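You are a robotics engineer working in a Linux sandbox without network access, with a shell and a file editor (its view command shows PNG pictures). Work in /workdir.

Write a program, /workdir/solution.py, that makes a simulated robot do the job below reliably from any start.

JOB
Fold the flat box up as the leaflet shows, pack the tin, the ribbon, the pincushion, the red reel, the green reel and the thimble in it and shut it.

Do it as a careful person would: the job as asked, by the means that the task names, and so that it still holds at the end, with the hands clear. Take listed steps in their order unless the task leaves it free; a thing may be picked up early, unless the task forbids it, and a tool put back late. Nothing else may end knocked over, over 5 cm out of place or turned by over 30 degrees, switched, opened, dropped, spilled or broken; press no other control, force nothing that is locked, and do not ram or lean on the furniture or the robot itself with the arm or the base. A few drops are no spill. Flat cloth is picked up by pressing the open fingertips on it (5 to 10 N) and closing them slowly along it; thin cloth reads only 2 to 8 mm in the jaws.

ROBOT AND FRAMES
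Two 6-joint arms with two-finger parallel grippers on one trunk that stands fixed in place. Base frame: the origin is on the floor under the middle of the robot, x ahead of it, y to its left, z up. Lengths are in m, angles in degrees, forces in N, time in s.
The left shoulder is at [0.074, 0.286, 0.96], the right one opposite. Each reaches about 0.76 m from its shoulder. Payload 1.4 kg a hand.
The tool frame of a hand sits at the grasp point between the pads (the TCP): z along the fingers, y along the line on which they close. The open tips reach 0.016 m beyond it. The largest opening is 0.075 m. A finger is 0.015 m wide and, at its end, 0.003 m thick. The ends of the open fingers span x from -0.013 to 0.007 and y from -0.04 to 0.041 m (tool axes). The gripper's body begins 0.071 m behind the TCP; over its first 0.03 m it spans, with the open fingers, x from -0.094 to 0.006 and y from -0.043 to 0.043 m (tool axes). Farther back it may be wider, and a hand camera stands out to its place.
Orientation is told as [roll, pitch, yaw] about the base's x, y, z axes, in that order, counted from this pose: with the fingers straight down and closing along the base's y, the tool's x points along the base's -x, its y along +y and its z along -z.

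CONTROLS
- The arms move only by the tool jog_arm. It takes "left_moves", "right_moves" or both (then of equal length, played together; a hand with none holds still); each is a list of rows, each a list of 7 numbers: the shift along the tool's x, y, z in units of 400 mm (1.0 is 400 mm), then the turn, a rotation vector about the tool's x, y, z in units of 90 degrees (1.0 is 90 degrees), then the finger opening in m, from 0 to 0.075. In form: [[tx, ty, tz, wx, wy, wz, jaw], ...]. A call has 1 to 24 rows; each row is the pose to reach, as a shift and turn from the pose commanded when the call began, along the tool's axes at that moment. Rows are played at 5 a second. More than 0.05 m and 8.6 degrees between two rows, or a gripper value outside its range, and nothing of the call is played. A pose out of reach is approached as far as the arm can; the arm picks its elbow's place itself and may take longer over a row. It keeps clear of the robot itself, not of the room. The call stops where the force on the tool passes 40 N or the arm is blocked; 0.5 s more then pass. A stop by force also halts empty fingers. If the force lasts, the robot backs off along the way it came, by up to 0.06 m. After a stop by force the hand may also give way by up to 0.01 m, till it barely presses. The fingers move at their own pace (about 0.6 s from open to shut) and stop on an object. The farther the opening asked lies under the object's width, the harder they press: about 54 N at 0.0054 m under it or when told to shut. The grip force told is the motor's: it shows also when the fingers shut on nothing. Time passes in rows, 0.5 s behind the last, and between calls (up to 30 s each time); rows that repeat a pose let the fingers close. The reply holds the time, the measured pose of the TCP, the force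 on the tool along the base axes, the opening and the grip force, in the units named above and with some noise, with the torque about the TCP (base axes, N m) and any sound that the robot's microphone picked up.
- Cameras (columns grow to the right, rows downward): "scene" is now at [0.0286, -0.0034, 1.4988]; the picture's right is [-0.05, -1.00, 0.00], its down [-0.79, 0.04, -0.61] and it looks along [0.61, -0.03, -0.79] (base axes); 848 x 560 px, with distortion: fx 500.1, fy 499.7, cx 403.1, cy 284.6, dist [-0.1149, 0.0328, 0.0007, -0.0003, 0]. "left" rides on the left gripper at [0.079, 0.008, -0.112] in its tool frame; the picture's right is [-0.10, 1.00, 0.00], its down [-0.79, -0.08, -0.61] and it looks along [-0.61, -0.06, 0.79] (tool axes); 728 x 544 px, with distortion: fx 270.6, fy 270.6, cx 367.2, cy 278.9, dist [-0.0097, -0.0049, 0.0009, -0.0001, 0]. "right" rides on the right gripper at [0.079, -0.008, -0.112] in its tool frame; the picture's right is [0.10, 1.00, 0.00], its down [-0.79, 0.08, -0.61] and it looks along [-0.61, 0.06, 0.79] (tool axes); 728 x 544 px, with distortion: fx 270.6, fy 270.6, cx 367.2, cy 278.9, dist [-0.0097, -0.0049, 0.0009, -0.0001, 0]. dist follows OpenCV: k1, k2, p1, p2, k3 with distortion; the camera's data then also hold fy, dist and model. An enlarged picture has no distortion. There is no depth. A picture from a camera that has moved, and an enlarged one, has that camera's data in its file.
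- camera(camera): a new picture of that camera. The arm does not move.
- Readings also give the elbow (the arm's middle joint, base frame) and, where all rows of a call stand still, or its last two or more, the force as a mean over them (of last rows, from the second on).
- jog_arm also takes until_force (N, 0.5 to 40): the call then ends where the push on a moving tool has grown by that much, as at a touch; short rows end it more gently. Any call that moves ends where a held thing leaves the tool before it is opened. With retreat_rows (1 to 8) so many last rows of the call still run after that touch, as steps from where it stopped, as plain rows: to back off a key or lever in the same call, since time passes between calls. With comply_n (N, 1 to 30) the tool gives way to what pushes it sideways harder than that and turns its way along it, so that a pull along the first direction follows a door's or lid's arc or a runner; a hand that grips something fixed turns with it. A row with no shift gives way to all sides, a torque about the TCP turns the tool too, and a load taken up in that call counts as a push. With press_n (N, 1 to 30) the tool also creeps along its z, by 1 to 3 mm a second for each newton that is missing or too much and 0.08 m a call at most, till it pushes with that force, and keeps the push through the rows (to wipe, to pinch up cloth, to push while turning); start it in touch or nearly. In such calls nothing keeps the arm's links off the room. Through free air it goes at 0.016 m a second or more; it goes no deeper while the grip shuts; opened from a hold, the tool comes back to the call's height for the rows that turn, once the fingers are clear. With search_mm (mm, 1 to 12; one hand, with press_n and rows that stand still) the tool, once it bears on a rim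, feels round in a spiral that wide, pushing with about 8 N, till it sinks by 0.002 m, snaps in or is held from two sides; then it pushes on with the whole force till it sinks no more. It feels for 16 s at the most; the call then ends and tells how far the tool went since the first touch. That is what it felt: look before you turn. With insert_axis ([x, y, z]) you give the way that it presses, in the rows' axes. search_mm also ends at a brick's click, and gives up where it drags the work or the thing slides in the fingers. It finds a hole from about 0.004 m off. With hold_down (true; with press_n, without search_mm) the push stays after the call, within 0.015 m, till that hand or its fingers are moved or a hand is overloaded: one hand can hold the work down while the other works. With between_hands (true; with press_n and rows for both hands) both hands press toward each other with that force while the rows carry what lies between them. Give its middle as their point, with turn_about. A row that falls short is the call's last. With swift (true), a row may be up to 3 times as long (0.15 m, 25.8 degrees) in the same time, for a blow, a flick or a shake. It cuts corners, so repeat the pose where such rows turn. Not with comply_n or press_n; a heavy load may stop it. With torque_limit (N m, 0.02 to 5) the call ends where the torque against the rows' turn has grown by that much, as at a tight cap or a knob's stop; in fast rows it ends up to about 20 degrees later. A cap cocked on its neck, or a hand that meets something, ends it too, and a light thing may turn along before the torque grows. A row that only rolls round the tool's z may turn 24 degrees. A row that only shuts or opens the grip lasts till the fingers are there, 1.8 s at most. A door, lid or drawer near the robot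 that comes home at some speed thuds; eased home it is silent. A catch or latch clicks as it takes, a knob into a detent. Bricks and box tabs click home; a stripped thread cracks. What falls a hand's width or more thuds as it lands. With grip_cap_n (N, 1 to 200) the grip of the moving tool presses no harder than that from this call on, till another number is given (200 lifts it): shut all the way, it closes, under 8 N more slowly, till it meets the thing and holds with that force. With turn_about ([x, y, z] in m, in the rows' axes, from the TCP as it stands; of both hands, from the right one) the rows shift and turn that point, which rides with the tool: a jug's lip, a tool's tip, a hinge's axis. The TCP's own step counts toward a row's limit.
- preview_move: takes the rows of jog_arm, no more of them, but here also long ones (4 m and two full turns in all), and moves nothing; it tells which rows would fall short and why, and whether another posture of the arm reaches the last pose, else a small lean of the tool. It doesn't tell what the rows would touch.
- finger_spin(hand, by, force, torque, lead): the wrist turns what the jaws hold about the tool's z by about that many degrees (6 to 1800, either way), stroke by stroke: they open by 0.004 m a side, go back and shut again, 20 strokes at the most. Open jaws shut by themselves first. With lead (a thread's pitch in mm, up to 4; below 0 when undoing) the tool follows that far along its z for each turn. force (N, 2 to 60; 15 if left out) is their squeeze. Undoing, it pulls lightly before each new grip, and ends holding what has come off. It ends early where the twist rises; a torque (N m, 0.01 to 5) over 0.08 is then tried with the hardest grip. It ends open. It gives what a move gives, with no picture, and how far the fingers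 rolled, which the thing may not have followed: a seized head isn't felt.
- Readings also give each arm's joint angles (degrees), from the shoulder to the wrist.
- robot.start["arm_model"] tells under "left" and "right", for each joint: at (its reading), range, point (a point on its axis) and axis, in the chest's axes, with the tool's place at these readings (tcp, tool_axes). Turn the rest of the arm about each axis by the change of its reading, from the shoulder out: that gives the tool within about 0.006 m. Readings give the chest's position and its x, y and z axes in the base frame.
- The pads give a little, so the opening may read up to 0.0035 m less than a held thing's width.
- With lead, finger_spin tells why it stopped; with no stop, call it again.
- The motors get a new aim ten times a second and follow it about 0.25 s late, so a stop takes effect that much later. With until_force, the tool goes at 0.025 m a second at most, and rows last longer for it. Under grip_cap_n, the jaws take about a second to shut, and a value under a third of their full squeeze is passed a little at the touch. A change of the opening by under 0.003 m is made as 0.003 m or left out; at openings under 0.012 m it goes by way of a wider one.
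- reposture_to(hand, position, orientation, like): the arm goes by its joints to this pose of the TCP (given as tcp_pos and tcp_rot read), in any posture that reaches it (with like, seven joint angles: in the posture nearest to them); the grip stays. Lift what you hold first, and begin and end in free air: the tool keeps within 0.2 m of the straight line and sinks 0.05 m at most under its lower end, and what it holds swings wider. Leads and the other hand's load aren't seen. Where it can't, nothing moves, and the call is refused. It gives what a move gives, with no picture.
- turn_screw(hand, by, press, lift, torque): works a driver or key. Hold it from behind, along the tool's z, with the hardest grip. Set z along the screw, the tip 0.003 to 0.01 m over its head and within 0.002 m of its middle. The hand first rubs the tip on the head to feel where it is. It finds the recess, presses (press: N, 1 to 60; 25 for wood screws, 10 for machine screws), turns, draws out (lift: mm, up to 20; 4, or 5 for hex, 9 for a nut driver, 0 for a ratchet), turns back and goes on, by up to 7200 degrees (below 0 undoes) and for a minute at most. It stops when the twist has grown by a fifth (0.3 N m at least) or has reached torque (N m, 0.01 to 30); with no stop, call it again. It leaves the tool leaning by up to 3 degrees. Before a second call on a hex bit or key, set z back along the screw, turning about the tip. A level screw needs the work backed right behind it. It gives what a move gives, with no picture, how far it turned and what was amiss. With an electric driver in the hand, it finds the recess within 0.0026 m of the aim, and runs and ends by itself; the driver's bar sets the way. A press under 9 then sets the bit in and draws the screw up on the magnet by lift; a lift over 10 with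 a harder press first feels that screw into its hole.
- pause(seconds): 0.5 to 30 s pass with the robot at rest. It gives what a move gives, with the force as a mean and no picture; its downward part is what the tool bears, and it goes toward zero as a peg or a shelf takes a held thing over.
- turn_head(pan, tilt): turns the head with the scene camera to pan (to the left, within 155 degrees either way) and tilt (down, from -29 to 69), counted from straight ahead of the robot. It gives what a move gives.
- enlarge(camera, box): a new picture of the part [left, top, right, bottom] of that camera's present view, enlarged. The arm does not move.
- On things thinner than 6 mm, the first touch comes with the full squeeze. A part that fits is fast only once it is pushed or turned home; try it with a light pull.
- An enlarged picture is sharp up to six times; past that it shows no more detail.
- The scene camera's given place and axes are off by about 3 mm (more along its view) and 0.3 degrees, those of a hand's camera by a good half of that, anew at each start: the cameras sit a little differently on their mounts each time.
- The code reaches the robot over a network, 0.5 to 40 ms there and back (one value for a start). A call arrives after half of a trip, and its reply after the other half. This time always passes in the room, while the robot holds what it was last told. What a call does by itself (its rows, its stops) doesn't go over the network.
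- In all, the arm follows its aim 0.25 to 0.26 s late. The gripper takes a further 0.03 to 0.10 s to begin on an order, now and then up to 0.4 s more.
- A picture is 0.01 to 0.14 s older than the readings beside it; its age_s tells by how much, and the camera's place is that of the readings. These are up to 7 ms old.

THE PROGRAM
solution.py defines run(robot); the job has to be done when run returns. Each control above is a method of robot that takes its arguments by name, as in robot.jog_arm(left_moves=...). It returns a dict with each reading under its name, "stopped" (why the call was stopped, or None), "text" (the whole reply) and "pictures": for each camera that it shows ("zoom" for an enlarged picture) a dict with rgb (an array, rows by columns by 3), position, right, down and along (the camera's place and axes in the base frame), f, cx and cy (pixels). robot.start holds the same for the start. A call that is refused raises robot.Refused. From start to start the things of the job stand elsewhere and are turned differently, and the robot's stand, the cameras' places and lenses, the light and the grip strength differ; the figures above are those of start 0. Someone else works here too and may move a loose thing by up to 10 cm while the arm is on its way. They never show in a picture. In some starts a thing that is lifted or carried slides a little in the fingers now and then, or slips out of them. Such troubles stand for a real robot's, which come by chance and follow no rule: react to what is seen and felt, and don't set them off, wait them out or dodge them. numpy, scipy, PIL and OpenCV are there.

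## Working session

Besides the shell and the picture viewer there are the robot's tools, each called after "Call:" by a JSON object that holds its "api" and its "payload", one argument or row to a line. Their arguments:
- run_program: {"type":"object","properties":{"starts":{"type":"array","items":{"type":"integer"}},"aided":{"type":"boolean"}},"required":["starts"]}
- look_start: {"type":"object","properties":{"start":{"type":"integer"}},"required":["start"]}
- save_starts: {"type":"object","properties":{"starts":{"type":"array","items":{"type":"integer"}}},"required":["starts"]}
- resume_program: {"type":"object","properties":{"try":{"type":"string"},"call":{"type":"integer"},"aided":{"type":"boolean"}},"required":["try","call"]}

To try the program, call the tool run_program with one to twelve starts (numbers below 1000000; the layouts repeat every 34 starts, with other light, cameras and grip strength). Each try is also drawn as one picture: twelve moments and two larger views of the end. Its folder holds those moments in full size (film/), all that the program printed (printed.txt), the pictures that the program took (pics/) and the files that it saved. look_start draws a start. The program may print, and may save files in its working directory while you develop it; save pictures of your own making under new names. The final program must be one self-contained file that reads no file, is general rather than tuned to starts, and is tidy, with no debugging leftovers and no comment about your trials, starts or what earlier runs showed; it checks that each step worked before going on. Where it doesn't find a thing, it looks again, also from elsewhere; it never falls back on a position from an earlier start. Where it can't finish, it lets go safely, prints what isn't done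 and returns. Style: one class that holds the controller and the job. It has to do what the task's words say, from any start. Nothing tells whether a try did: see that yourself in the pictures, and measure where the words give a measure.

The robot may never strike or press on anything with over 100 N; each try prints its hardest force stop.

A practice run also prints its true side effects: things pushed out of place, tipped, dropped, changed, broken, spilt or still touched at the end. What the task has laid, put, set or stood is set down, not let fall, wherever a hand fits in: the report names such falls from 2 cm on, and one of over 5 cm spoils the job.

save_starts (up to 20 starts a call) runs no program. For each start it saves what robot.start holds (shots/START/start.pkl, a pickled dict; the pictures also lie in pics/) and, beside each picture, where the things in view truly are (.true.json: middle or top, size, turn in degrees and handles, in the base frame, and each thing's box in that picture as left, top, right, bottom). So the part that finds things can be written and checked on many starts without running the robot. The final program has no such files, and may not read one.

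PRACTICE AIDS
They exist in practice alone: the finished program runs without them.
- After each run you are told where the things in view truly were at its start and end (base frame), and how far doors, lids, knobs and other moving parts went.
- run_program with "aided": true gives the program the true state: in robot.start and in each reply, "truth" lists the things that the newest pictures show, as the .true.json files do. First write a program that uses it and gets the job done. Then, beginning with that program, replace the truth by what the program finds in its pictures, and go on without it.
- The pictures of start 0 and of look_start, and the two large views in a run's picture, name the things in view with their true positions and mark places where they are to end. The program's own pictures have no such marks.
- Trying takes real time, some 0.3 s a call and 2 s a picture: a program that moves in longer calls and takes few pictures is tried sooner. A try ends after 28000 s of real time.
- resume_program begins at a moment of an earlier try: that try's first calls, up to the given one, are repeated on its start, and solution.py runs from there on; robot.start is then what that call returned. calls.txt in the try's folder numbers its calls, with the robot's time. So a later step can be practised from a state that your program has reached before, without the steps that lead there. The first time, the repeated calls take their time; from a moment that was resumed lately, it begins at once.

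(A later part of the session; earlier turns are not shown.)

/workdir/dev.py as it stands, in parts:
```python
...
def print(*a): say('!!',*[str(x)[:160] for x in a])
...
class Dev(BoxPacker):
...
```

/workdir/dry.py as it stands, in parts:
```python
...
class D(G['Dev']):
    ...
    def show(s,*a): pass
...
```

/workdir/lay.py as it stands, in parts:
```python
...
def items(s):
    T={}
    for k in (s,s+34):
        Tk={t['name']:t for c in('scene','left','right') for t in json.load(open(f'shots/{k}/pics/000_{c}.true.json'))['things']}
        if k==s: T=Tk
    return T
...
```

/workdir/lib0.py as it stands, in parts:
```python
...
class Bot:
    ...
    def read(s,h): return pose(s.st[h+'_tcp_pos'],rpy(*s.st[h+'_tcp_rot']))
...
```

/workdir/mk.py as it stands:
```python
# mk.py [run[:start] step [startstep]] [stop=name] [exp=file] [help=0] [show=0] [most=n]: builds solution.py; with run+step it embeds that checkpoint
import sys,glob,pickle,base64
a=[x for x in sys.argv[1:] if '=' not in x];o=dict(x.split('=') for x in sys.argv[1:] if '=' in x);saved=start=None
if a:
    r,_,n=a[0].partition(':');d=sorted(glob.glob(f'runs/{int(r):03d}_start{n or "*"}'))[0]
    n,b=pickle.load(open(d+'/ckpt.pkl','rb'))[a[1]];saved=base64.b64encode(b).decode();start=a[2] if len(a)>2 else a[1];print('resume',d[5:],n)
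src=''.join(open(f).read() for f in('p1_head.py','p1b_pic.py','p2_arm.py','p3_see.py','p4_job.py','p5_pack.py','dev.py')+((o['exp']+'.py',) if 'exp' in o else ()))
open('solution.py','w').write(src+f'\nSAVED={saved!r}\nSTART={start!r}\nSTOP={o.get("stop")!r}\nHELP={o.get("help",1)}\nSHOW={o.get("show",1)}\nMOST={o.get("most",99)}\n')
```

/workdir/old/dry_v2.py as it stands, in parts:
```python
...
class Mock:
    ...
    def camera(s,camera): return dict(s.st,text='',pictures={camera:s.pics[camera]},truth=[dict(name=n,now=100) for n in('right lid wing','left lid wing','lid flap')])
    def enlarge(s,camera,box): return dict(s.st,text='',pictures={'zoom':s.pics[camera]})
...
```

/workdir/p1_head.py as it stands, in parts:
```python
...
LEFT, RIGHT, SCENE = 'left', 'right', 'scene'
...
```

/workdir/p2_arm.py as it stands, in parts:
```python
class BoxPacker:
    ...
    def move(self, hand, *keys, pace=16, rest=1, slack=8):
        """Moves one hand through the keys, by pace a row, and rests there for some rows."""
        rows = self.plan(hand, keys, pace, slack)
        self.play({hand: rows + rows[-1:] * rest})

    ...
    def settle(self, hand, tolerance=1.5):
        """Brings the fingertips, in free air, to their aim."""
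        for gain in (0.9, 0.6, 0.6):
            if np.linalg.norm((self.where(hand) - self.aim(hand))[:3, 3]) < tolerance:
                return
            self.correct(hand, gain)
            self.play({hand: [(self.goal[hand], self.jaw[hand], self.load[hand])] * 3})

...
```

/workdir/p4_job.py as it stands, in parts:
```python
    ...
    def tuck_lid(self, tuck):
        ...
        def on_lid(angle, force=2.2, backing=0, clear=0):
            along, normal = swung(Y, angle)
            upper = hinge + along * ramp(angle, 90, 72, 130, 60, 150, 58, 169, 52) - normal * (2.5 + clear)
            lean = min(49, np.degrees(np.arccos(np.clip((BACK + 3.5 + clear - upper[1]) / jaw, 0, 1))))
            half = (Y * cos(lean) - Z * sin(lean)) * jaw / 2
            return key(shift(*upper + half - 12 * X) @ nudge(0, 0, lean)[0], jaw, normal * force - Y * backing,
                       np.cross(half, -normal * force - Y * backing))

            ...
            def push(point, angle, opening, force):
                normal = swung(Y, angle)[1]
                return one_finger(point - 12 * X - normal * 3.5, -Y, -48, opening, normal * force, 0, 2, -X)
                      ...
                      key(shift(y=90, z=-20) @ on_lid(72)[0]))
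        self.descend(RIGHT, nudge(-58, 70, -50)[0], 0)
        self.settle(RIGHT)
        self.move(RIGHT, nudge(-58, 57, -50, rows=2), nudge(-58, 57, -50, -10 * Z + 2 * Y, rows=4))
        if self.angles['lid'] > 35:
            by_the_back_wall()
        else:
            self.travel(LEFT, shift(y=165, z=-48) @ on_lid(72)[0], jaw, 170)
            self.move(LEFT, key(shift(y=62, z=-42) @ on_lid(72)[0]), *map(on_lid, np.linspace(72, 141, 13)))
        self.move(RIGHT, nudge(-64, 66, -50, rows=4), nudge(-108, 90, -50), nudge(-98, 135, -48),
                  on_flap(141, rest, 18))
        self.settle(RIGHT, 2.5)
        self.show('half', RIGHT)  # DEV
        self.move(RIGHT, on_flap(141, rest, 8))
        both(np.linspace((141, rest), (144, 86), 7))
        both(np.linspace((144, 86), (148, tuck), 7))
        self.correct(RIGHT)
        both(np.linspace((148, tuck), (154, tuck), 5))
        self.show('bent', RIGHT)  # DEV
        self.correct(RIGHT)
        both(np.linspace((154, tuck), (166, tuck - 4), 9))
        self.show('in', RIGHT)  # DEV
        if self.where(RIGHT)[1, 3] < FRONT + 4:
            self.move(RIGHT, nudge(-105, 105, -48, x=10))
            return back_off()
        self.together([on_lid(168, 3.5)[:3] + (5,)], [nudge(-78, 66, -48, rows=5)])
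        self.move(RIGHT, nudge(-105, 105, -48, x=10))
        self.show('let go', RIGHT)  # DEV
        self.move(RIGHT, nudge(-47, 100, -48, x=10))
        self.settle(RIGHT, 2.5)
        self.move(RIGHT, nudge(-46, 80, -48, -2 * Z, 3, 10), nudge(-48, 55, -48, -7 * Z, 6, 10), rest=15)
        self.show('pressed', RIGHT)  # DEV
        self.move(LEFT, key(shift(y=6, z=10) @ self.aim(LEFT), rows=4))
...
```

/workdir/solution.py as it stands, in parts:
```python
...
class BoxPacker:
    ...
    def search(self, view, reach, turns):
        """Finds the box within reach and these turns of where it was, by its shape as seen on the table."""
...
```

View /workdir/tmp/m2.png

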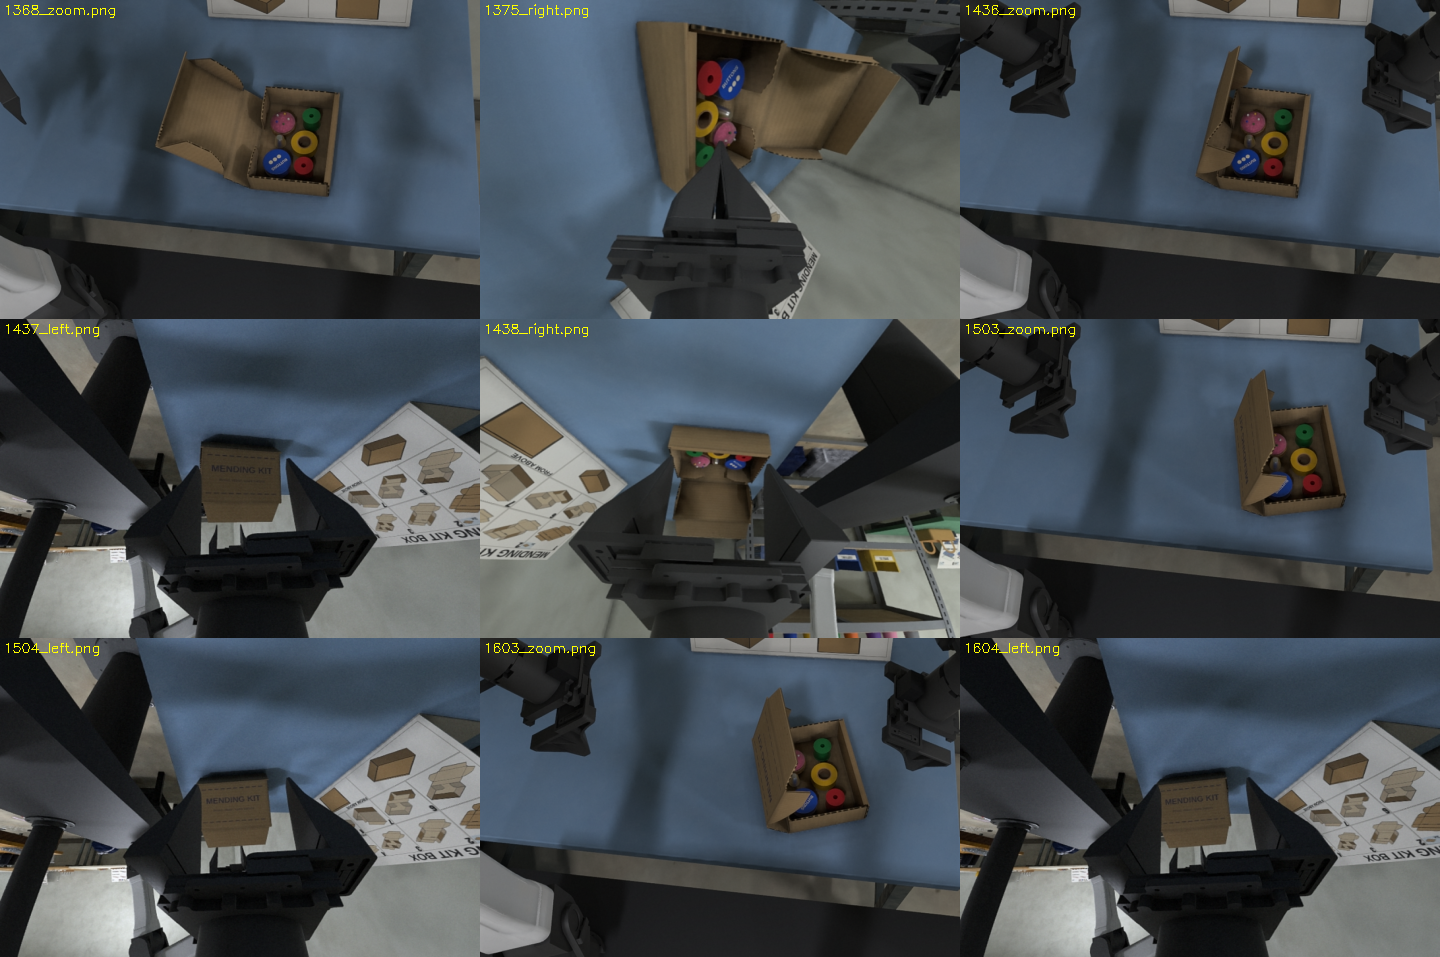

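```bash
cd /workdir && for r in $(seq 60 86); do d=$(printf "%03d" $r); n=$(grep -l "shutting the lid 0" runs/${d}_*/dev.txt 2>/dev/null | wc -l); m=$(grep -l "shutting the lid 1" runs/${d}_*/dev.txt 2>/dev/null | sed 's/.*start//;s/.dev.txt//' | tr '\n' ' '); [ $n -gt 0 ] && echo -n "$d:$n[$m] "; done; echo; for f in runs/085_*/dev.txt; do echo $f | cut -c15-17 | tr '\n' ' '; grep -o "fla=[0-9]*/[0-9]*" $f | tail -2 | head -1 | tr '\n' ' '; grep -E " (half|bent|in|let go|pressed) r" $f | sed -E 's/ *[0-9]+ //;s/ w0.0 f\([^)]*\)//;s/ (top|nw|fw|inn|fbe|nbe)=[0-9]+//g;s/ bac=90//;s/ box.*//;s/ r\([^)]*\)//' | tr '\n' '|'; echo; done
```

```text
063:1[] 069:2[] 070:5[75 76 83 ] 071:1[] 075:2[] 076:8[] 077:12[] 081:4[3625 ] 082:1[] 083:1[3625 ] 084:1[3625 ] 085:11[] 086:1[] 
204 fla=23/23    stopped stopped in row(right hand): the held thing left the tool; the commanded pose is now the measured one 624|
207 fla=71/71 half e(-2,-1,-1) lid=51|bent e(-2,3,3) fla=119 lid=62|in e(1,2,1) fla=114 lid=73|let go e(1,-4,-5) fla=93 lid=83 bac=87|pressed e(-6,-8,-4) fla=84 lid=95 bac=88|
209 fla=70/70    stopped stopped in row(right hand): the held thing left the tool; the commanded pose is now the measured one 1171|!! packing the tin: stopped in row(right hand): the held thing left the tool; the commanded pose is now the measured one|half e(0,-0,-2) lid=48|bent e(-2,4,1) fla=118 lid=59|in e(-1,4,2) fla=117 lid=69|let go e(2,-3,-4) fla=94 lid=79 bac=86|pressed e(-1,-6,-4) fla=84 lid=95 bac=88|
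211 fla=68/68 half e(1,-0,-1) lid=52|bent e(-0,3,2) fla=117 lid=64|in e(0,2,3) fla=111 lid=74|let go e(2,-3,-4) fla=93 lid=84 bac=87|pressed e(-6,-7,-4) fla=84 lid=95 bac=88|
213 fla=68/68 half e(1,-1,1) lid=52|bent e(-1,3,2) fla=116 lid=64|in e(-1,4,3) fla=112 lid=75 bac=88|let go e(2,-1,-2) fla=93 lid=83 bac=87|pressed e(-4,-6,-4) fla=84 lid=95 bac=88|
216 fla=70/70 half e(-1,0,2) lid=54|bent e(-2,3,4) fla=114 lid=64|in e(-1,5,2) fla=110 lid=80 bac=86|let go e(1,-1,-4) fla=92 lid=86 bac=87|pressed e(-8,-5,-3) fla=85 lid=95 bac=88|
218 fla=69/69 half e(2,0,0) lid=52|bent e(0,3,3) lid=64 fla=117|in e(1,4,2) bac=86 lid=79 fla=110|let go e(1,-1,-5) bac=87 lid=84 fla=93|pressed e(-1,-6,-4) bac=88 lid=95 fla=84|
220 fla=65/65    stopped stopped in row(right hand): the held thing left the tool; the commanded pose is now the measured one 771|half e(1,0,1) lid=58 ns=89|bent e(0,1,-1) fla=105 lid=75 bac=86|in e(0,3,3) fla=107 lid=83 bac=87|let go e(0,-0,-2) fla=89 lid=90 bac=88 ns=89|pressed e(-6,-6,-2) fla=85 lid=95 bac=88|
222 fla=69/69 half e(1,0,-1) lid=52 ns=89|bent e(-2,3,2) fla=115 lid=62|in e(1,3,4) fla=112 lid=75 bac=89|let go e(4,-2,-2) fla=93 lid=84 bac=87 ns=89|pressed e(-10,-10,-1) fla=87 lid=93 bac=88|
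225 fla=66/67    stopped stopped in row(right hand): the held thing left the tool; the commanded pose is now the measured one 732|half e(1,-1,1) lid=52|bent e(-1,3,3) fla=119 lid=65|in e(-0,4,2) fla=111 lid=80 bac=86|let go e(2,-2,-3) fla=93 lid=85 bac=87|pressed e(-9,-6,-3) fla=85 lid=95 bac=88|
228 fla=70/69 half e(0,0,2) lid=51|bent e(0,4,2) fla=116 lid=62|in e(1,2,4) fla=110 lid=74|let go e(2,-4,-2) fla=93 lid=84 bac=87|pressed e(-4,-6,-4) fla=84 lid=95 bac=88|
231 fla=69/69    stopped stopped in row(right hand): the held thing left the tool; the commanded pose is now the measured one 766|half e(-2,-1,-3) lid=54|bent e(-3,2,1) lid=68 bac=89 fla=115|in e(-1,4,3) lid=81 bac=87 fla=109|let go e(4,-1,-3) lid=88 bac=87 fla=91|pressed e(-5,-6,-2) lid=94 bac=88 fla=85|
```

```bash
cd /workdir && cat > e10.py <<'E'

_s=Dev.shut
def _shut(s):
    global SHOW,MOST
    SHOW=1;MOST=1;_s(s)
Dev.shut=_shut
E
python3 mk.py help=0 show=0 most=8 exp=e10
```

```text
(no output)
```

Call:
{"api": "run_program", "payload": {
  "starts": [249],
  "aided": true
}}

```text
start 249: the program ran to its end; ended at 1438 s after 1344 calls; force stops 0; side effects: none; picture: runs/088_start249/film.png
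truly, at the start (base frame, m): flat box middle [0.438, 0.22, 0.741], turned -23.0 degrees; tin middle [0.606, -0.157, 0.75], turned 62.0 degrees; flat box inside top [0.438, 0.221, 0.743], turned -23.0 degrees; ribbon middle [0.596, -0.048, 0.75], turned -133.0 degrees; pincushion middle [0.449, -0.15, 0.754], turned -83.0 degrees; red reel middle [0.463, -0.048, 0.755], turned 129.0 degrees; green reel middle [0.514, -0.118, 0.755], turned -10.0 degrees; thimble middle [0.326, -0.024, 0.751], turned 38.0 degrees; flat box left side middle [0.334, 0.264, 0.741], turned to -0.0 degrees (shut 90.0, open 0.0); flat box front wall middle [0.401, 0.134, 0.741], turned to -0.0 degrees (shut 90.0, open 0.0); flat box left front ear middle [0.297, 0.179, 0.741], turned to -0.0 degrees (shut 90.0, open 0.0); flat box wall top middle [0.389, 0.107, 0.741], turned to -0.0 degrees (shut 90.0, open 0.0); flat box inner wall middle [0.377, 0.08, 0.741], turned to -0.0 degrees (shut 90.0, open 0.0); flat box back wall middle [0.474, 0.305, 0.741], turned to -0.0 degrees (shut 90.0, open 0.0); flat box left back ear middle [0.37, 0.349, 0.741], turned to 0.0 degrees (shut 90.0, open 0.0); flat box right side middle [0.542, 0.175, 0.741], turned to -0.0 degrees (shut 90.0, open 0.0)
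truly, at the end (base frame, m): flat box middle [0.393, 0.101, 0.741], turned 1.0 degrees; flat box inside top [0.393, 0.103, 0.743], turned 1.0 degrees; flat box back wall middle [0.392, 0.169, 0.768], turned to 87.8 degrees (shut 90.0, open 0.0); flat box left lid wing middle [0.313, 0.105, 0.771], turned to 95.5 degrees (shut 90.0, open 0.0); flat box lid middle [0.393, 0.108, 0.791], turned to 95.2 degrees (shut 90.0, open 0.0); flat box left side middle [0.306, 0.1, 0.768], turned to 89.8 degrees (shut 90.0, open 0.0)
truly, parts that move: flat box left side turns from 90 (shut) to 0 (open) degrees: -0 at the start, -0 to 147.3 on the way, 89.8 at the end; flat box front wall turns from 90 (shut) to 0 (open) degrees: -0 at the start, -3.2 to 90.5 on the way, 89.5 at the end; flat box left front ear turns from 90 (shut) to 0 (open) degrees: -0 at the start, -29.5 to 155.7 on the way, 89.6 at the end; flat box wall top turns from 90 (shut) to 0 (open) degrees: -0 at the start, -0.1 to 97.2 on the way, 86.2 at the end; flat box inner wall turns from 90 (shut) to 0 (open) degrees: -0 at the start, -0 to 107.3 on the way, 93 at the end; flat box back wall turns from 90 (shut) to 0 (open) degrees: -0 at the start, -0.7 to 90.5 on the way, 87.8 at the end; flat box left back ear turns from 90 (shut) to 0 (open) degrees: 0 at the start, -29.5 to 158.1 on the way, 89.7 at the end; flat box right side turns from 90 (shut) to 0 (open) degrees: -0 at the start, -0 to 144.9 on the way, 89 at the end
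end done ?top thi1 | 1 troubles, 1344 calls 1633 s
```

```bash
cd /workdir && grep -n "camera\|enlarge" runs/087_start249/calls.txt | tail -24 | cut -d: -f2 | tr '\n' ';'; echo; sed -n 1313,1385p runs/087_start249/calls.txt | grep -v preview | awk '{printf "%s %s %s; ",$1,$2,$4}'; echo; sed -n '/# shut/,$p' runs/088_start249/dev.txt | cut -c1-200; grep -n "fla=" runs/088_start249/dev.txt | head -4 | cut -c1-200; cat runs/087_start249/pics/1375_right.json | head -c 900
```

```text
1313 1376.7 s camera;1374 1444.0 s enlarge;1375 1444.0 s camera;1376 1444.1 s camera;1381 1450.6 s camera;1440 1519.0 s enlarge;1441 1519.0 s camera;1442 1519.1 s camera;1447 1525.0 s camera;1470 1544.5 s enlarge;1471 1544.6 s camera;1472 1544.7 s camera;1477 1550.5 s camera;1538 1619.8 s enlarge;1539 1619.8 s camera;1540 1619.9 s camera;1545 1625.6 s camera;1568 1644.9 s enlarge;1569 1645.0 s camera;1570 1645.0 s camera;1575 1651.0 s camera;1636 1720.3 s enlarge;1637 1720.3 s camera;1638 1720.4 s camera;
1313 1376.7 camera; 1315 1378.3 jog_arm; 1317 1379.5 jog_arm; 1319 1380.6 jog_arm; 1321 1381.8 jog_arm; 1323 1383.8 jog_arm; 1325 1388.4 jog_arm; 1327 1389.5 jog_arm; 1329 1394.9 jog_arm; 1331 1395.7 jog_arm; 1333 1399.3 jog_arm; 1335 1400.4 jog_arm; 1337 1401.6 jog_arm; 1339 1402.5 jog_arm; 1341 1404.9 jog_arm; 1343 1407.3 jog_arm; 1345 1409.3 jog_arm; 1347 1412.1 jog_arm; 1349 1414.1 jog_arm; 1351 1415.7 jog_arm; 1353 1417.2 jog_arm; 1355 1418.4 jog_arm; 1357 1419.5 jog_arm; 1359 1420.7 jog_arm; 1361 1426.1 jog_arm; 1363 1427.7 jog_arm; 1365 1428.8 jog_arm; 1367 1431.4 jog_arm; 1369 1435.8 jog_arm; 1371 1439.6 jog_arm; 1373 1444.0 jog_arm; 1374 1444.0 enlarge; 1375 1444.0 camera; 1376 1444.1 camera; 1378 1449.4 jog_arm; 1380 1450.6 jog_arm; 1381 1450.6 camera; 1383 1452.2 jog_arm; 1385 1453.4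 jog_arm; 
# shut 1265 t1325
 > shutting the lid 0 1265
  1270 g r [ 1.5 -0.4 -0. ] off(0,-0,1 y-0.2)
   1293 half r(11,-66,136.7) e(1,-0,2) w0.0 f(-6,-3,1) nw=96 lid=53 ns=89 bac=90 top=86 box(0,-2,1 y-0 t0)
   1302 bent r(9,-50,81.2) e(-1,3,2) w0.0 f(1,-2,3) lid=66 fla=117 bac=89 top=86 box(0,-2,1 y-0 t0)
   1305 in r(9,-54,56.6) e(-1,4,2) w0.0 f(1,-1,2) lid=80 fla=110 bac=86 top=86 box(0,-2,1 y-0 t0)
   1310 let go r(10,-106,100.3) e(-0,-1,-5) w0.0 f(1,0,-2) nw=96 lid=89 ns=89 fla=90 bac=87 top=86 box(-1,-2,1 y-0 t0)
   1319 pressed r(5,-54,51.5) e(-5,-6,-3) w0.0 f(-1,-3,12) lid=95 fla=84 bac=88 top=86 box(-1,-2,1 y-0 t0)
  1334 S (393,100,0.5) off(0,1,1 y0.5) top=77/86 bac=88/88 lid=89/95 fla=90/84 c [0, 0, 0]
# end 1334 t1395
   1344 late r(-99,-497,160.0) e(-2,3,-0) w74.7 f(0,-0,2) nw=96 lid=95 box(0,1,1 y0 t0)
111:  929 S (395,107,0.7) off(-1,1,2 y0.3) top=77/86 fla=21/21 c [0, 0, 0]
117:  979 S (395,107,0.7) off(-1,1,2 y0.3) top=74/86 fla=70/70 c [0, 0, 0]
184:   1302 bent r(9,-50,81.2) e(-1,3,2) w0.0 f(1,-2,3) lid=66 fla=117 bac=89 top=86 box(0,-2,1 y-0 t0)
185:   1305 in r(9,-54,56.6) e(-1,4,2) w0.0 f(1,-1,2) lid=80 fla=110 bac=86 top=86 box(0,-2,1 y-0 t0)
{"position": [0.3136, -0.0519, 0.897], "right": [-0.0763, 0.6674, 0.7408], "down": [0.7901, -0.4128, 0.4533], "along": [0.6083, 0.6198, -0.4958], "f": 270.6, "cx": 367.2, "cy": 278.9, "fy": 270.6, "dist": [-0.0097, -0.0049, 0.0009, -0.0001, 0], "model": "radial", "age_s": 0.043}
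```

View /workdir/runs/087_start249/film/10_1445s.png

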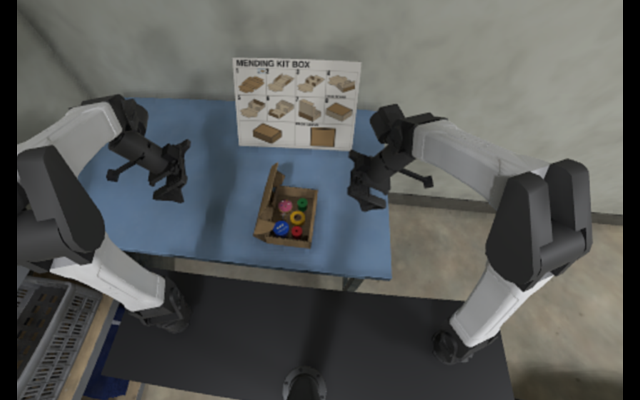

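```bash
cd /workdir && cat > tmp/look.py <<'E'
def run(robot):
    s=robot.start
    for k in s:
        if k.endswith(('tcp_pos','contact_force')): print(k,s[k])
    T={}
    for c in('right','left','scene'):
        r=robot.camera(camera=c);T.update({t['name']:t for t in r.get('truth') or []})
    robot.enlarge(camera='right',box=[230,120,520,420])
    print(*['%s=%s%s'%(n.replace('flat box ',''),t.get('now',t.get('yaw')),t['centre']) for n,t in T.items() if n=='flat box' or any(w in n for w in('lid','wall'))],sep='; ')
    raise SystemExit
E
sed -i '/raise SystemExit/d' tmp/look.py; cp tmp/look.py solution.py
```

```text
(no output)
```

Call:
{"api": "resume_program", "payload": {
  "try": "087_start249",
  "call": 1347,
  "aided": true
}}

```text
start 249: the program ran to its end; ended at 1412 s after 4 calls; force stops 0; side effects: kit box back is still touched; kit box lid is still touched; kit box flap is still touched; picture: runs/089_start249/film.png
truly, at the start (base frame, m): flat box middle [0.438, 0.22, 0.741], turned -23.0 degrees; tin middle [0.606, -0.157, 0.75], turned 62.0 degrees; flat box inside top [0.438, 0.221, 0.743], turned -23.0 degrees; ribbon middle [0.596, -0.048, 0.75], turned -133.0 degrees; pincushion middle [0.449, -0.15, 0.754], turned -83.0 degrees; red reel middle [0.463, -0.048, 0.755], turned 129.0 degrees; green reel middle [0.514, -0.118, 0.755], turned -10.0 degrees; thimble middle [0.326, -0.024, 0.751], turned 38.0 degrees; flat box left side middle [0.334, 0.264, 0.741], turned to -0.0 degrees (shut 90.0, open 0.0); flat box front wall middle [0.401, 0.134, 0.741], turned to -0.0 degrees (shut 90.0, open 0.0); flat box left front ear middle [0.297, 0.179, 0.741], turned to -0.0 degrees (shut 90.0, open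 0.0); flat box wall top middle [0.389, 0.107, 0.741], turned to -0.0 degrees (shut 90.0, open 0.0); flat box inner wall middle [0.377, 0.08, 0.741], turned to -0.0 degrees (shut 90.0, open 0.0); flat box back wall middle [0.474, 0.305, 0.741], turned to -0.0 degrees (shut 90.0, open 0.0); flat box left back ear middle [0.37, 0.349, 0.741], turned to 0.0 degrees (shut 90.0, open 0.0); flat box right side middle [0.542, 0.175, 0.741], turned to -0.0 degrees (shut 90.0, open 0.0)
truly, at the end (base frame, m): flat box middle [0.393, 0.093, 0.741], turned 1.0 degrees; tin middle [0.351, 0.12, 0.753], turned 136.0 degrees; flat box inside top [0.393, 0.095, 0.743], turned 1.0 degrees; ribbon middle [0.393, 0.078, 0.753], turned -69.0 degrees; pincushion middle [0.431, 0.123, 0.757], turned -15.0 degrees; red reel middle [0.344, 0.073, 0.758], turned -172.0 degrees; green reel middle [0.442, 0.073, 0.758], turned 61.0 degrees; flat box wall top middle [0.394, 0.03, 0.795], turned to 90.2 degrees (shut 90.0, open 0.0); flat box lid flap middle [0.394, 0.048, 0.817], turned to 119.1 degrees (shut 90.0, open 0.0); flat box inner wall middle [0.394, 0.034, 0.768], turned to 89.0 degrees (shut 90.0, open 0.0); flat box front wall middle [0.394, 0.026, 0.768], turned to 89.5 degrees (shut 90.0, open 0.0); flat box back wall middle [0.392, 0.16, 0.768], turned to 90.5 degrees (shut 90.0, open 0.0); flat box lid middle [0.393, 0.102, 0.817], turned to 68.4 degrees (shut 90.0, open 0.0); flat box left back ear middle [0.334, 0.155, 0.768], turned to 90.8 degrees (shut 90.0, open 0.0); flat box left front ear middle [0.337, 0.029, 0.768], turned to 89.6 degrees (shut 90.0, open 0.0); flat box left lid wing middle [0.313, 0.091, 0.8], turned to 97.7 degrees (shut 90.0, open 0.0)
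truly, parts that move: flat box left side turns from 90 (shut) to 0 (open) degrees: -0 at the start, -0 to 147.9 on the way, 89.7 at the end; flat box front wall turns from 90 (shut) to 0 (open) degrees: -0 at the start, -4.6 to 90.5 on the way, 89.5 at the end; flat box left front ear turns from 90 (shut) to 0 (open) degrees: -0 at the start, -31.8 to 156.1 on the way, 89.6 at the end; flat box wall top turns from 90 (shut) to 0 (open) degrees: -0 at the start, -0.1 to 97.3 on the way, 90.2 at the end; flat box inner wall turns from 90 (shut) to 0 (open) degrees: -0 at the start, -0 to 108.3 on the way, 89 at the end; flat box back wall turns from 90 (shut) to 0 (open) degrees: -0 at the start, -0.7 to 90.5 on the way, 90.5 at the end; flat box left back ear turns from 90 (shut) to 0 (open) degrees: 0 at the start, -31.8 to 157.6 on the way, 90.8 at the end; flat box right side turns from 90 (shut) to 0 (open) degrees: -0 at the start, -0 to 144.7 on the way, 89.2 at the end
left_tcp_pos [0.372, 0.1428, 0.8036]
left_contact_force [0.3, 3.1, 3.7]
right_tcp_pos [0.4011, 0.0393, 0.8]
right_contact_force [1.1, -0.4, 1.8]
flat box=1.0[0.393, 0.093, 0.741]; wall top=90.2[0.394, 0.03, 0.795]; lid flap=119.1[0.394, 0.048, 0.817]; inner wall=89.0[0.394, 0.034, 0.768]; front wall=89.5[0.394, 0.026, 0.768]; back wall=90.5[0.392, 0.16, 0.768]; lid=68.4[0.393, 0.102, 0.817]; left lid wing=97.7[0.313, 0.091, 0.8]
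```

```bash
cd /workdir && cat > tmp/lidlag.py <<'E'
import glob,re,pickle,sys
R=[]
for r in sys.argv[1:]:
  for d in sorted(glob.glob(f'runs/{int(r):03d}_*')):
    try: t=open(d+'/dev.txt').read();T=pickle.load(open(d+'/trace.pkl','rb'))
    except: continue
    m=re.search(r'(\d+) in (r\(.*)\n *(\d+) let go (r.*)',t)
    if not m: continue
    g=lambda k,s:int((re.search(k+r'=(\d+)',s) or [0,0])[1])
    n=int(m[1]);L=[x for x in T if n-3<=int(x.split()[0])<=n+2 and ' l(' in x]
    R.append((g('lid',m[2])+g('bac',m[2]),d[5:8]+d[14:],g('fla',m[2]),g('lid',m[4])+g('bac',m[4]),*[re.search(r'l\(\S+ (e\S+) \S+ (f\S+)',x).groups()[0] for x in L],re.search(r'r\S+',m[2])[0]))
for x in sorted(R): print(*x)
E
python3 tmp/lidlag.py 76 77 81 85 86 88; cp bak/r87/solution.py solution.py
```

```text
159 085209 117 165 e(-6,-6,7) e(-5,-3,2) r(9,-54,56.6)
159 086204 116 169 e(0,-4,6) e(1,-1,-2) r(10,-54,58.4)
160 076136 118 172 e(-0,-5,6) e(-1,-1,-4) r(10,-54,57.0)
163 0813727 109 170 e(-5,-2,3) e(-4,-0,-2) r(12,-57,57.1)
163 085207 114 170 e(-4,-3,3) e(-3,-0,-3) r(11,-55,55.9)
163 085213 112 170 e(-4,-3,4) e(-3,-0,-2) r(9,-53,57.9)
164 076145 114 173 e(-4,-2,3) e(-4,0,-4) r(11,-55,58.7)
164 076148 111 170 e(-4,-2,3) e(-4,0,-2) r(9,-55,57.0)
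164 076152 113 170 e(-4,-3,2) e(-3,-1,-2) r(13,-54,59.2)
164 077178 115 171 e(-4,-2,3) e(-4,-0,-2) r(10,-54,57.1)
164 077189 113 170 e(-3,-4,2) e(-3,-0,-2) r(11,-55,56.5)
164 085211 111 171 e(-4,-2,4) e(-4,-1,-2) r(10,-55,57.0)
164 085222 112 171 e(-3,-2,3) e(-4,-1,-3) r(11,-54,58.1)
164 085228 110 171 e(-5,-3,3) e(-4,-0,-3) r(11,-55,58.1)
165 077171 111 171 e(-4,-3,2) e(-3,-1,-2) r(9,-54,56.2)
165 077174 109 171 e(-3,-1,2) e(-3,1,-3) r(12,-55,57.1)
165 077181 115 174 e(-6,-2,2) e(-6,-1,-4) r(10,-53,56.7)
165 077184 108 171 e(-3,-2,3) e(-4,0,-1) r(10,-55,57.0)
165 077187 110 172 e(-3,-2,3) e(-3,-0,-1) r(10,-55,57.3)
165 0813625 112 169 e(-4,-2,2) e(-4,-1,-1) r(10,-55,56.8)
165 0813659 108 172 e(-4,-1,3) e(-4,0,-3) r(11,-55,56.7)
165 085218 110 171 e(-5,-2,3) e(-5,-1,-2) r(11,-54,56.3)
166 076149 110 171 e(-4,-3,2) e(-4,-1,-2) r(9,-54,57.1)
166 077172 110 171 e(-7,-2,1) e(-6,-1,-3) r(9,-55,56.0)
166 077173 110 172 e(-4,-3,2) e(-4,-1,-2) r(11,-55,54.8)
166 077177 108 172 e(-5,-3,3) e(-5,-0,-2) r(11,-55,56.7)
166 085216 110 173 e(-4,-2,3) e(-3,-1,-2) r(9,-52,56.4)
166 085225 111 172 e(-2,-2,2) e(-1,1,-2) r(10,-53,56.7)
166 088249 110 176 e(-5,-2,1) e(-6,1,-7) r(9,-54,56.6)
168 076141 109 173 e(-4,-0,1) e(-4,1,-4) r(9,-54,57.5)
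168 076146 109 176 e(-3,-1,0) e(-2,2,-7) r(9,-54,56.1)
168 076151 111 174 e(-1,-2,0) e(-1,0,-4) r(9,-54,57.3)
168 0813693 110 175 e(-4,-1,2) e(-4,-0,-4) r(10,-54,55.9)
168 085231 109 175 e(-3,-1,-0) e(-3,2,-6) r(9,-54,57.3)
169 077176 110 178 e(-3,-2,-1) e(-3,1,-7) r(9,-53,56.0)
170 077188 106 178 e(-3,-0,-1) e(-2,1,-7) r(9,-54,55.6)
170 085220 107 178 e(-0,-1,-2) e(1,3,-8) r(10,-54,57.7)
```

```bash
cd /workdir && cat > tmp/lidlag2.py <<'E'
import glob,re,pickle,sys
R=[]
for r in sys.argv[1:]:
  for d in sorted(glob.glob(f'runs/{int(r):03d}_*')):
    try: t=open(d+'/dev.txt').read();T=pickle.load(open(d+'/trace.pkl','rb'))
    except: continue
    m=re.search(r'(\d+) half (r\(.*)\n *(\d+) bent (r.*)\n *(\d+) in (r.*)',t)
    if not m: continue
    g=lambda k,s:int((re.search(k+r'=(\d+)',s) or [0,0])[1])
    n=int(m[1]);L=[re.search(r'l\(\S+ (e\S+)',x)[1] for x in T if n-14<=int(x.split()[0])<=int(m[5]) and ' l(' in x]
    R.append((g('lid',m[6])+g('bac',m[6]),d[14:],g('lid',m[2])+g('bac',m[2]),g('lid',m[4])+g('bac',m[4]),g('fla',m[4]),*L[-5:],re.search(r'e\(\S+',m[2])[0],re.search(r'box\S+',m[2])[0]))
for x in sorted(R): print(*x)
E
python3 tmp/lidlag2.py 76 77 85 86 88 | awk 'NR<9||NR%3==0||NR>29'
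```

```text
159 204 140 149 117 e(-3,-1,2) e(-1,-3,2) e(-1,-3,3) e(-1,-3,5) e(0,-4,6) e(1,0,0) box(-1,-2,1
159 209 138 149 118 e(-5,-3,6) e(-4,-5,4) e(-5,-6,4) e(-6,-6,6) e(-6,-6,7) e(0,-0,-2) box(1,-3,1
160 136 141 151 120 e(-1,-2,1) e(-1,-3,1) e(-1,-4,2) e(-2,-4,3) e(-0,-5,6) e(1,-1,1) box(-1,-3,1
163 207 141 152 119 e(-3,-1,2) e(-3,-2,-1) e(-3,-3,-0) e(-4,-3,2) e(-4,-3,3) e(-2,-1,-1) box(1,-3,1
163 213 142 154 116 e(-3,-2,1) e(-3,-3,-0) e(-3,-3,-1) e(-4,-4,1) e(-4,-3,4) e(1,-1,1) box(-0,-1,1
164 145 142 155 117 e(-3,-2,-0) e(-3,-2,-2) e(-4,-3,-2) e(-4,-3,0) e(-4,-2,3) e(-1,-1,-1) box(0,-1,1
164 148 142 154 117 e(-3,-0,2) e(-3,-1,-1) e(-4,-2,-0) e(-4,-1,2) e(-4,-2,3) e(1,-0,1) box(0,-1,1
164 152 143 153 117 e(-4,-2,-1) e(-4,-2,-2) e(-3,-2,-1) e(-4,-3,1) e(-4,-3,2) e(-1,1,2) box(1,-1,1
164 178 142 154 118 e(-4,-1,1) e(-3,-1,-1) e(-3,-3,-1) e(-4,-3,1) e(-4,-2,3) e(1,0,2) box(0,-2,1
164 222 142 152 115 e(-4,-1,1) e(-3,-2,-1) e(-3,-2,-0) e(-3,-3,2) e(-3,-2,3) e(1,0,-1) box(-0,-0,1
165 174 142 154 114 e(-2,-0,-0) e(-2,-1,-1) e(-2,-1,-1) e(-2,-2,1) e(-3,-1,2) e(-2,-2,-3) box(0,-0,1
165 187 144 154 115 e(-3,-1,1) e(-2,-1,-0) e(-2,-2,1) e(-3,-2,2) e(-3,-2,3) e(-0,0,-1) box(-2,-1,1
166 172 142 155 115 e(-6,-1,0) e(-6,-2,-2) e(-7,-3,-1) e(-7,-3,-0) e(-7,-2,1) e(2,-1,1) box(-1,-1,1
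166 216 144 154 114 e(-3,-2,1) e(-3,-2,1) e(-3,-3,0) e(-3,-3,2) e(-4,-2,3) e(-1,0,2) box(1,-0,1
168 141 143 157 116 e(-3,0,-0) e(-3,-1,-1) e(-3,-1,-2) e(-4,-2,-1) e(-4,-0,1) e(1,-1,2) box(0,1,1
168 231 144 157 115 e(-3,-0,-1) e(-2,-1,-1) e(-2,-2,-2) e(-3,-1,-2) e(-3,-1,-0) e(-2,-1,-3) box(-0,-0,1
169 176 146 161 106 e(-3,-1,-3) e(-2,-1,-4) e(-3,-2,-5) e(-3,-2,-3) e(-3,-2,-1) e(1,-0,1) box(0,-2,1
170 188 146 156 110 e(-3,-0,-1) e(-2,-1,-3) e(-2,-1,-3) e(-2,-1,-0) e(-3,-0,-1) e(1,-1,-2) box(-1,0,1
170 220 148 161 105 e(0,2,-7) e(-0,-1,-7) e(-0,-0,-6) e(-1,-1,-4) e(-0,-1,-2) e(1,0,1) box(0,-1,1
```

```bash
cd /workdir && python3 - <<'E'
s=open('p4_job.py').read()
s=s.replace("""*map(on_lid, np.linspace(72, 141, 13)))
""","""*map(on_lid, np.linspace(72, 141, 13)))
        self.settle(LEFT, 2.5)     # the flap sticks to the finger, so the lid has to be low enough when they meet
""")
s=s.replace("""        self.show('in', RIGHT)  # DEV
""","""        self.show('in', RIGHT)  # DEV
        self.move(LEFT, on_lid(168, 4, 3)[:3] + (3,), rest=0)
        self.show('loaded', RIGHT)  # DEV
""")
open('p4_job.py','w').write(s)
E
cat > e10.py <<'E'

_s=Dev.shut
def _shut(s):
    global SHOW
    SHOW=1;_s(s)
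Dev.shut=_shut
E
python3 mk.py help=0 show=0 most=8 exp=e10 && python3 dry.py 3 -q | tail -3; python3 mk.py help=0 show=0 most=8 exp=e10
```

```text
  shut   !! card -33@1032l:together<both
end done rib1 | 0 troubles, 1064 calls 54 s
sum 3198.80574
```

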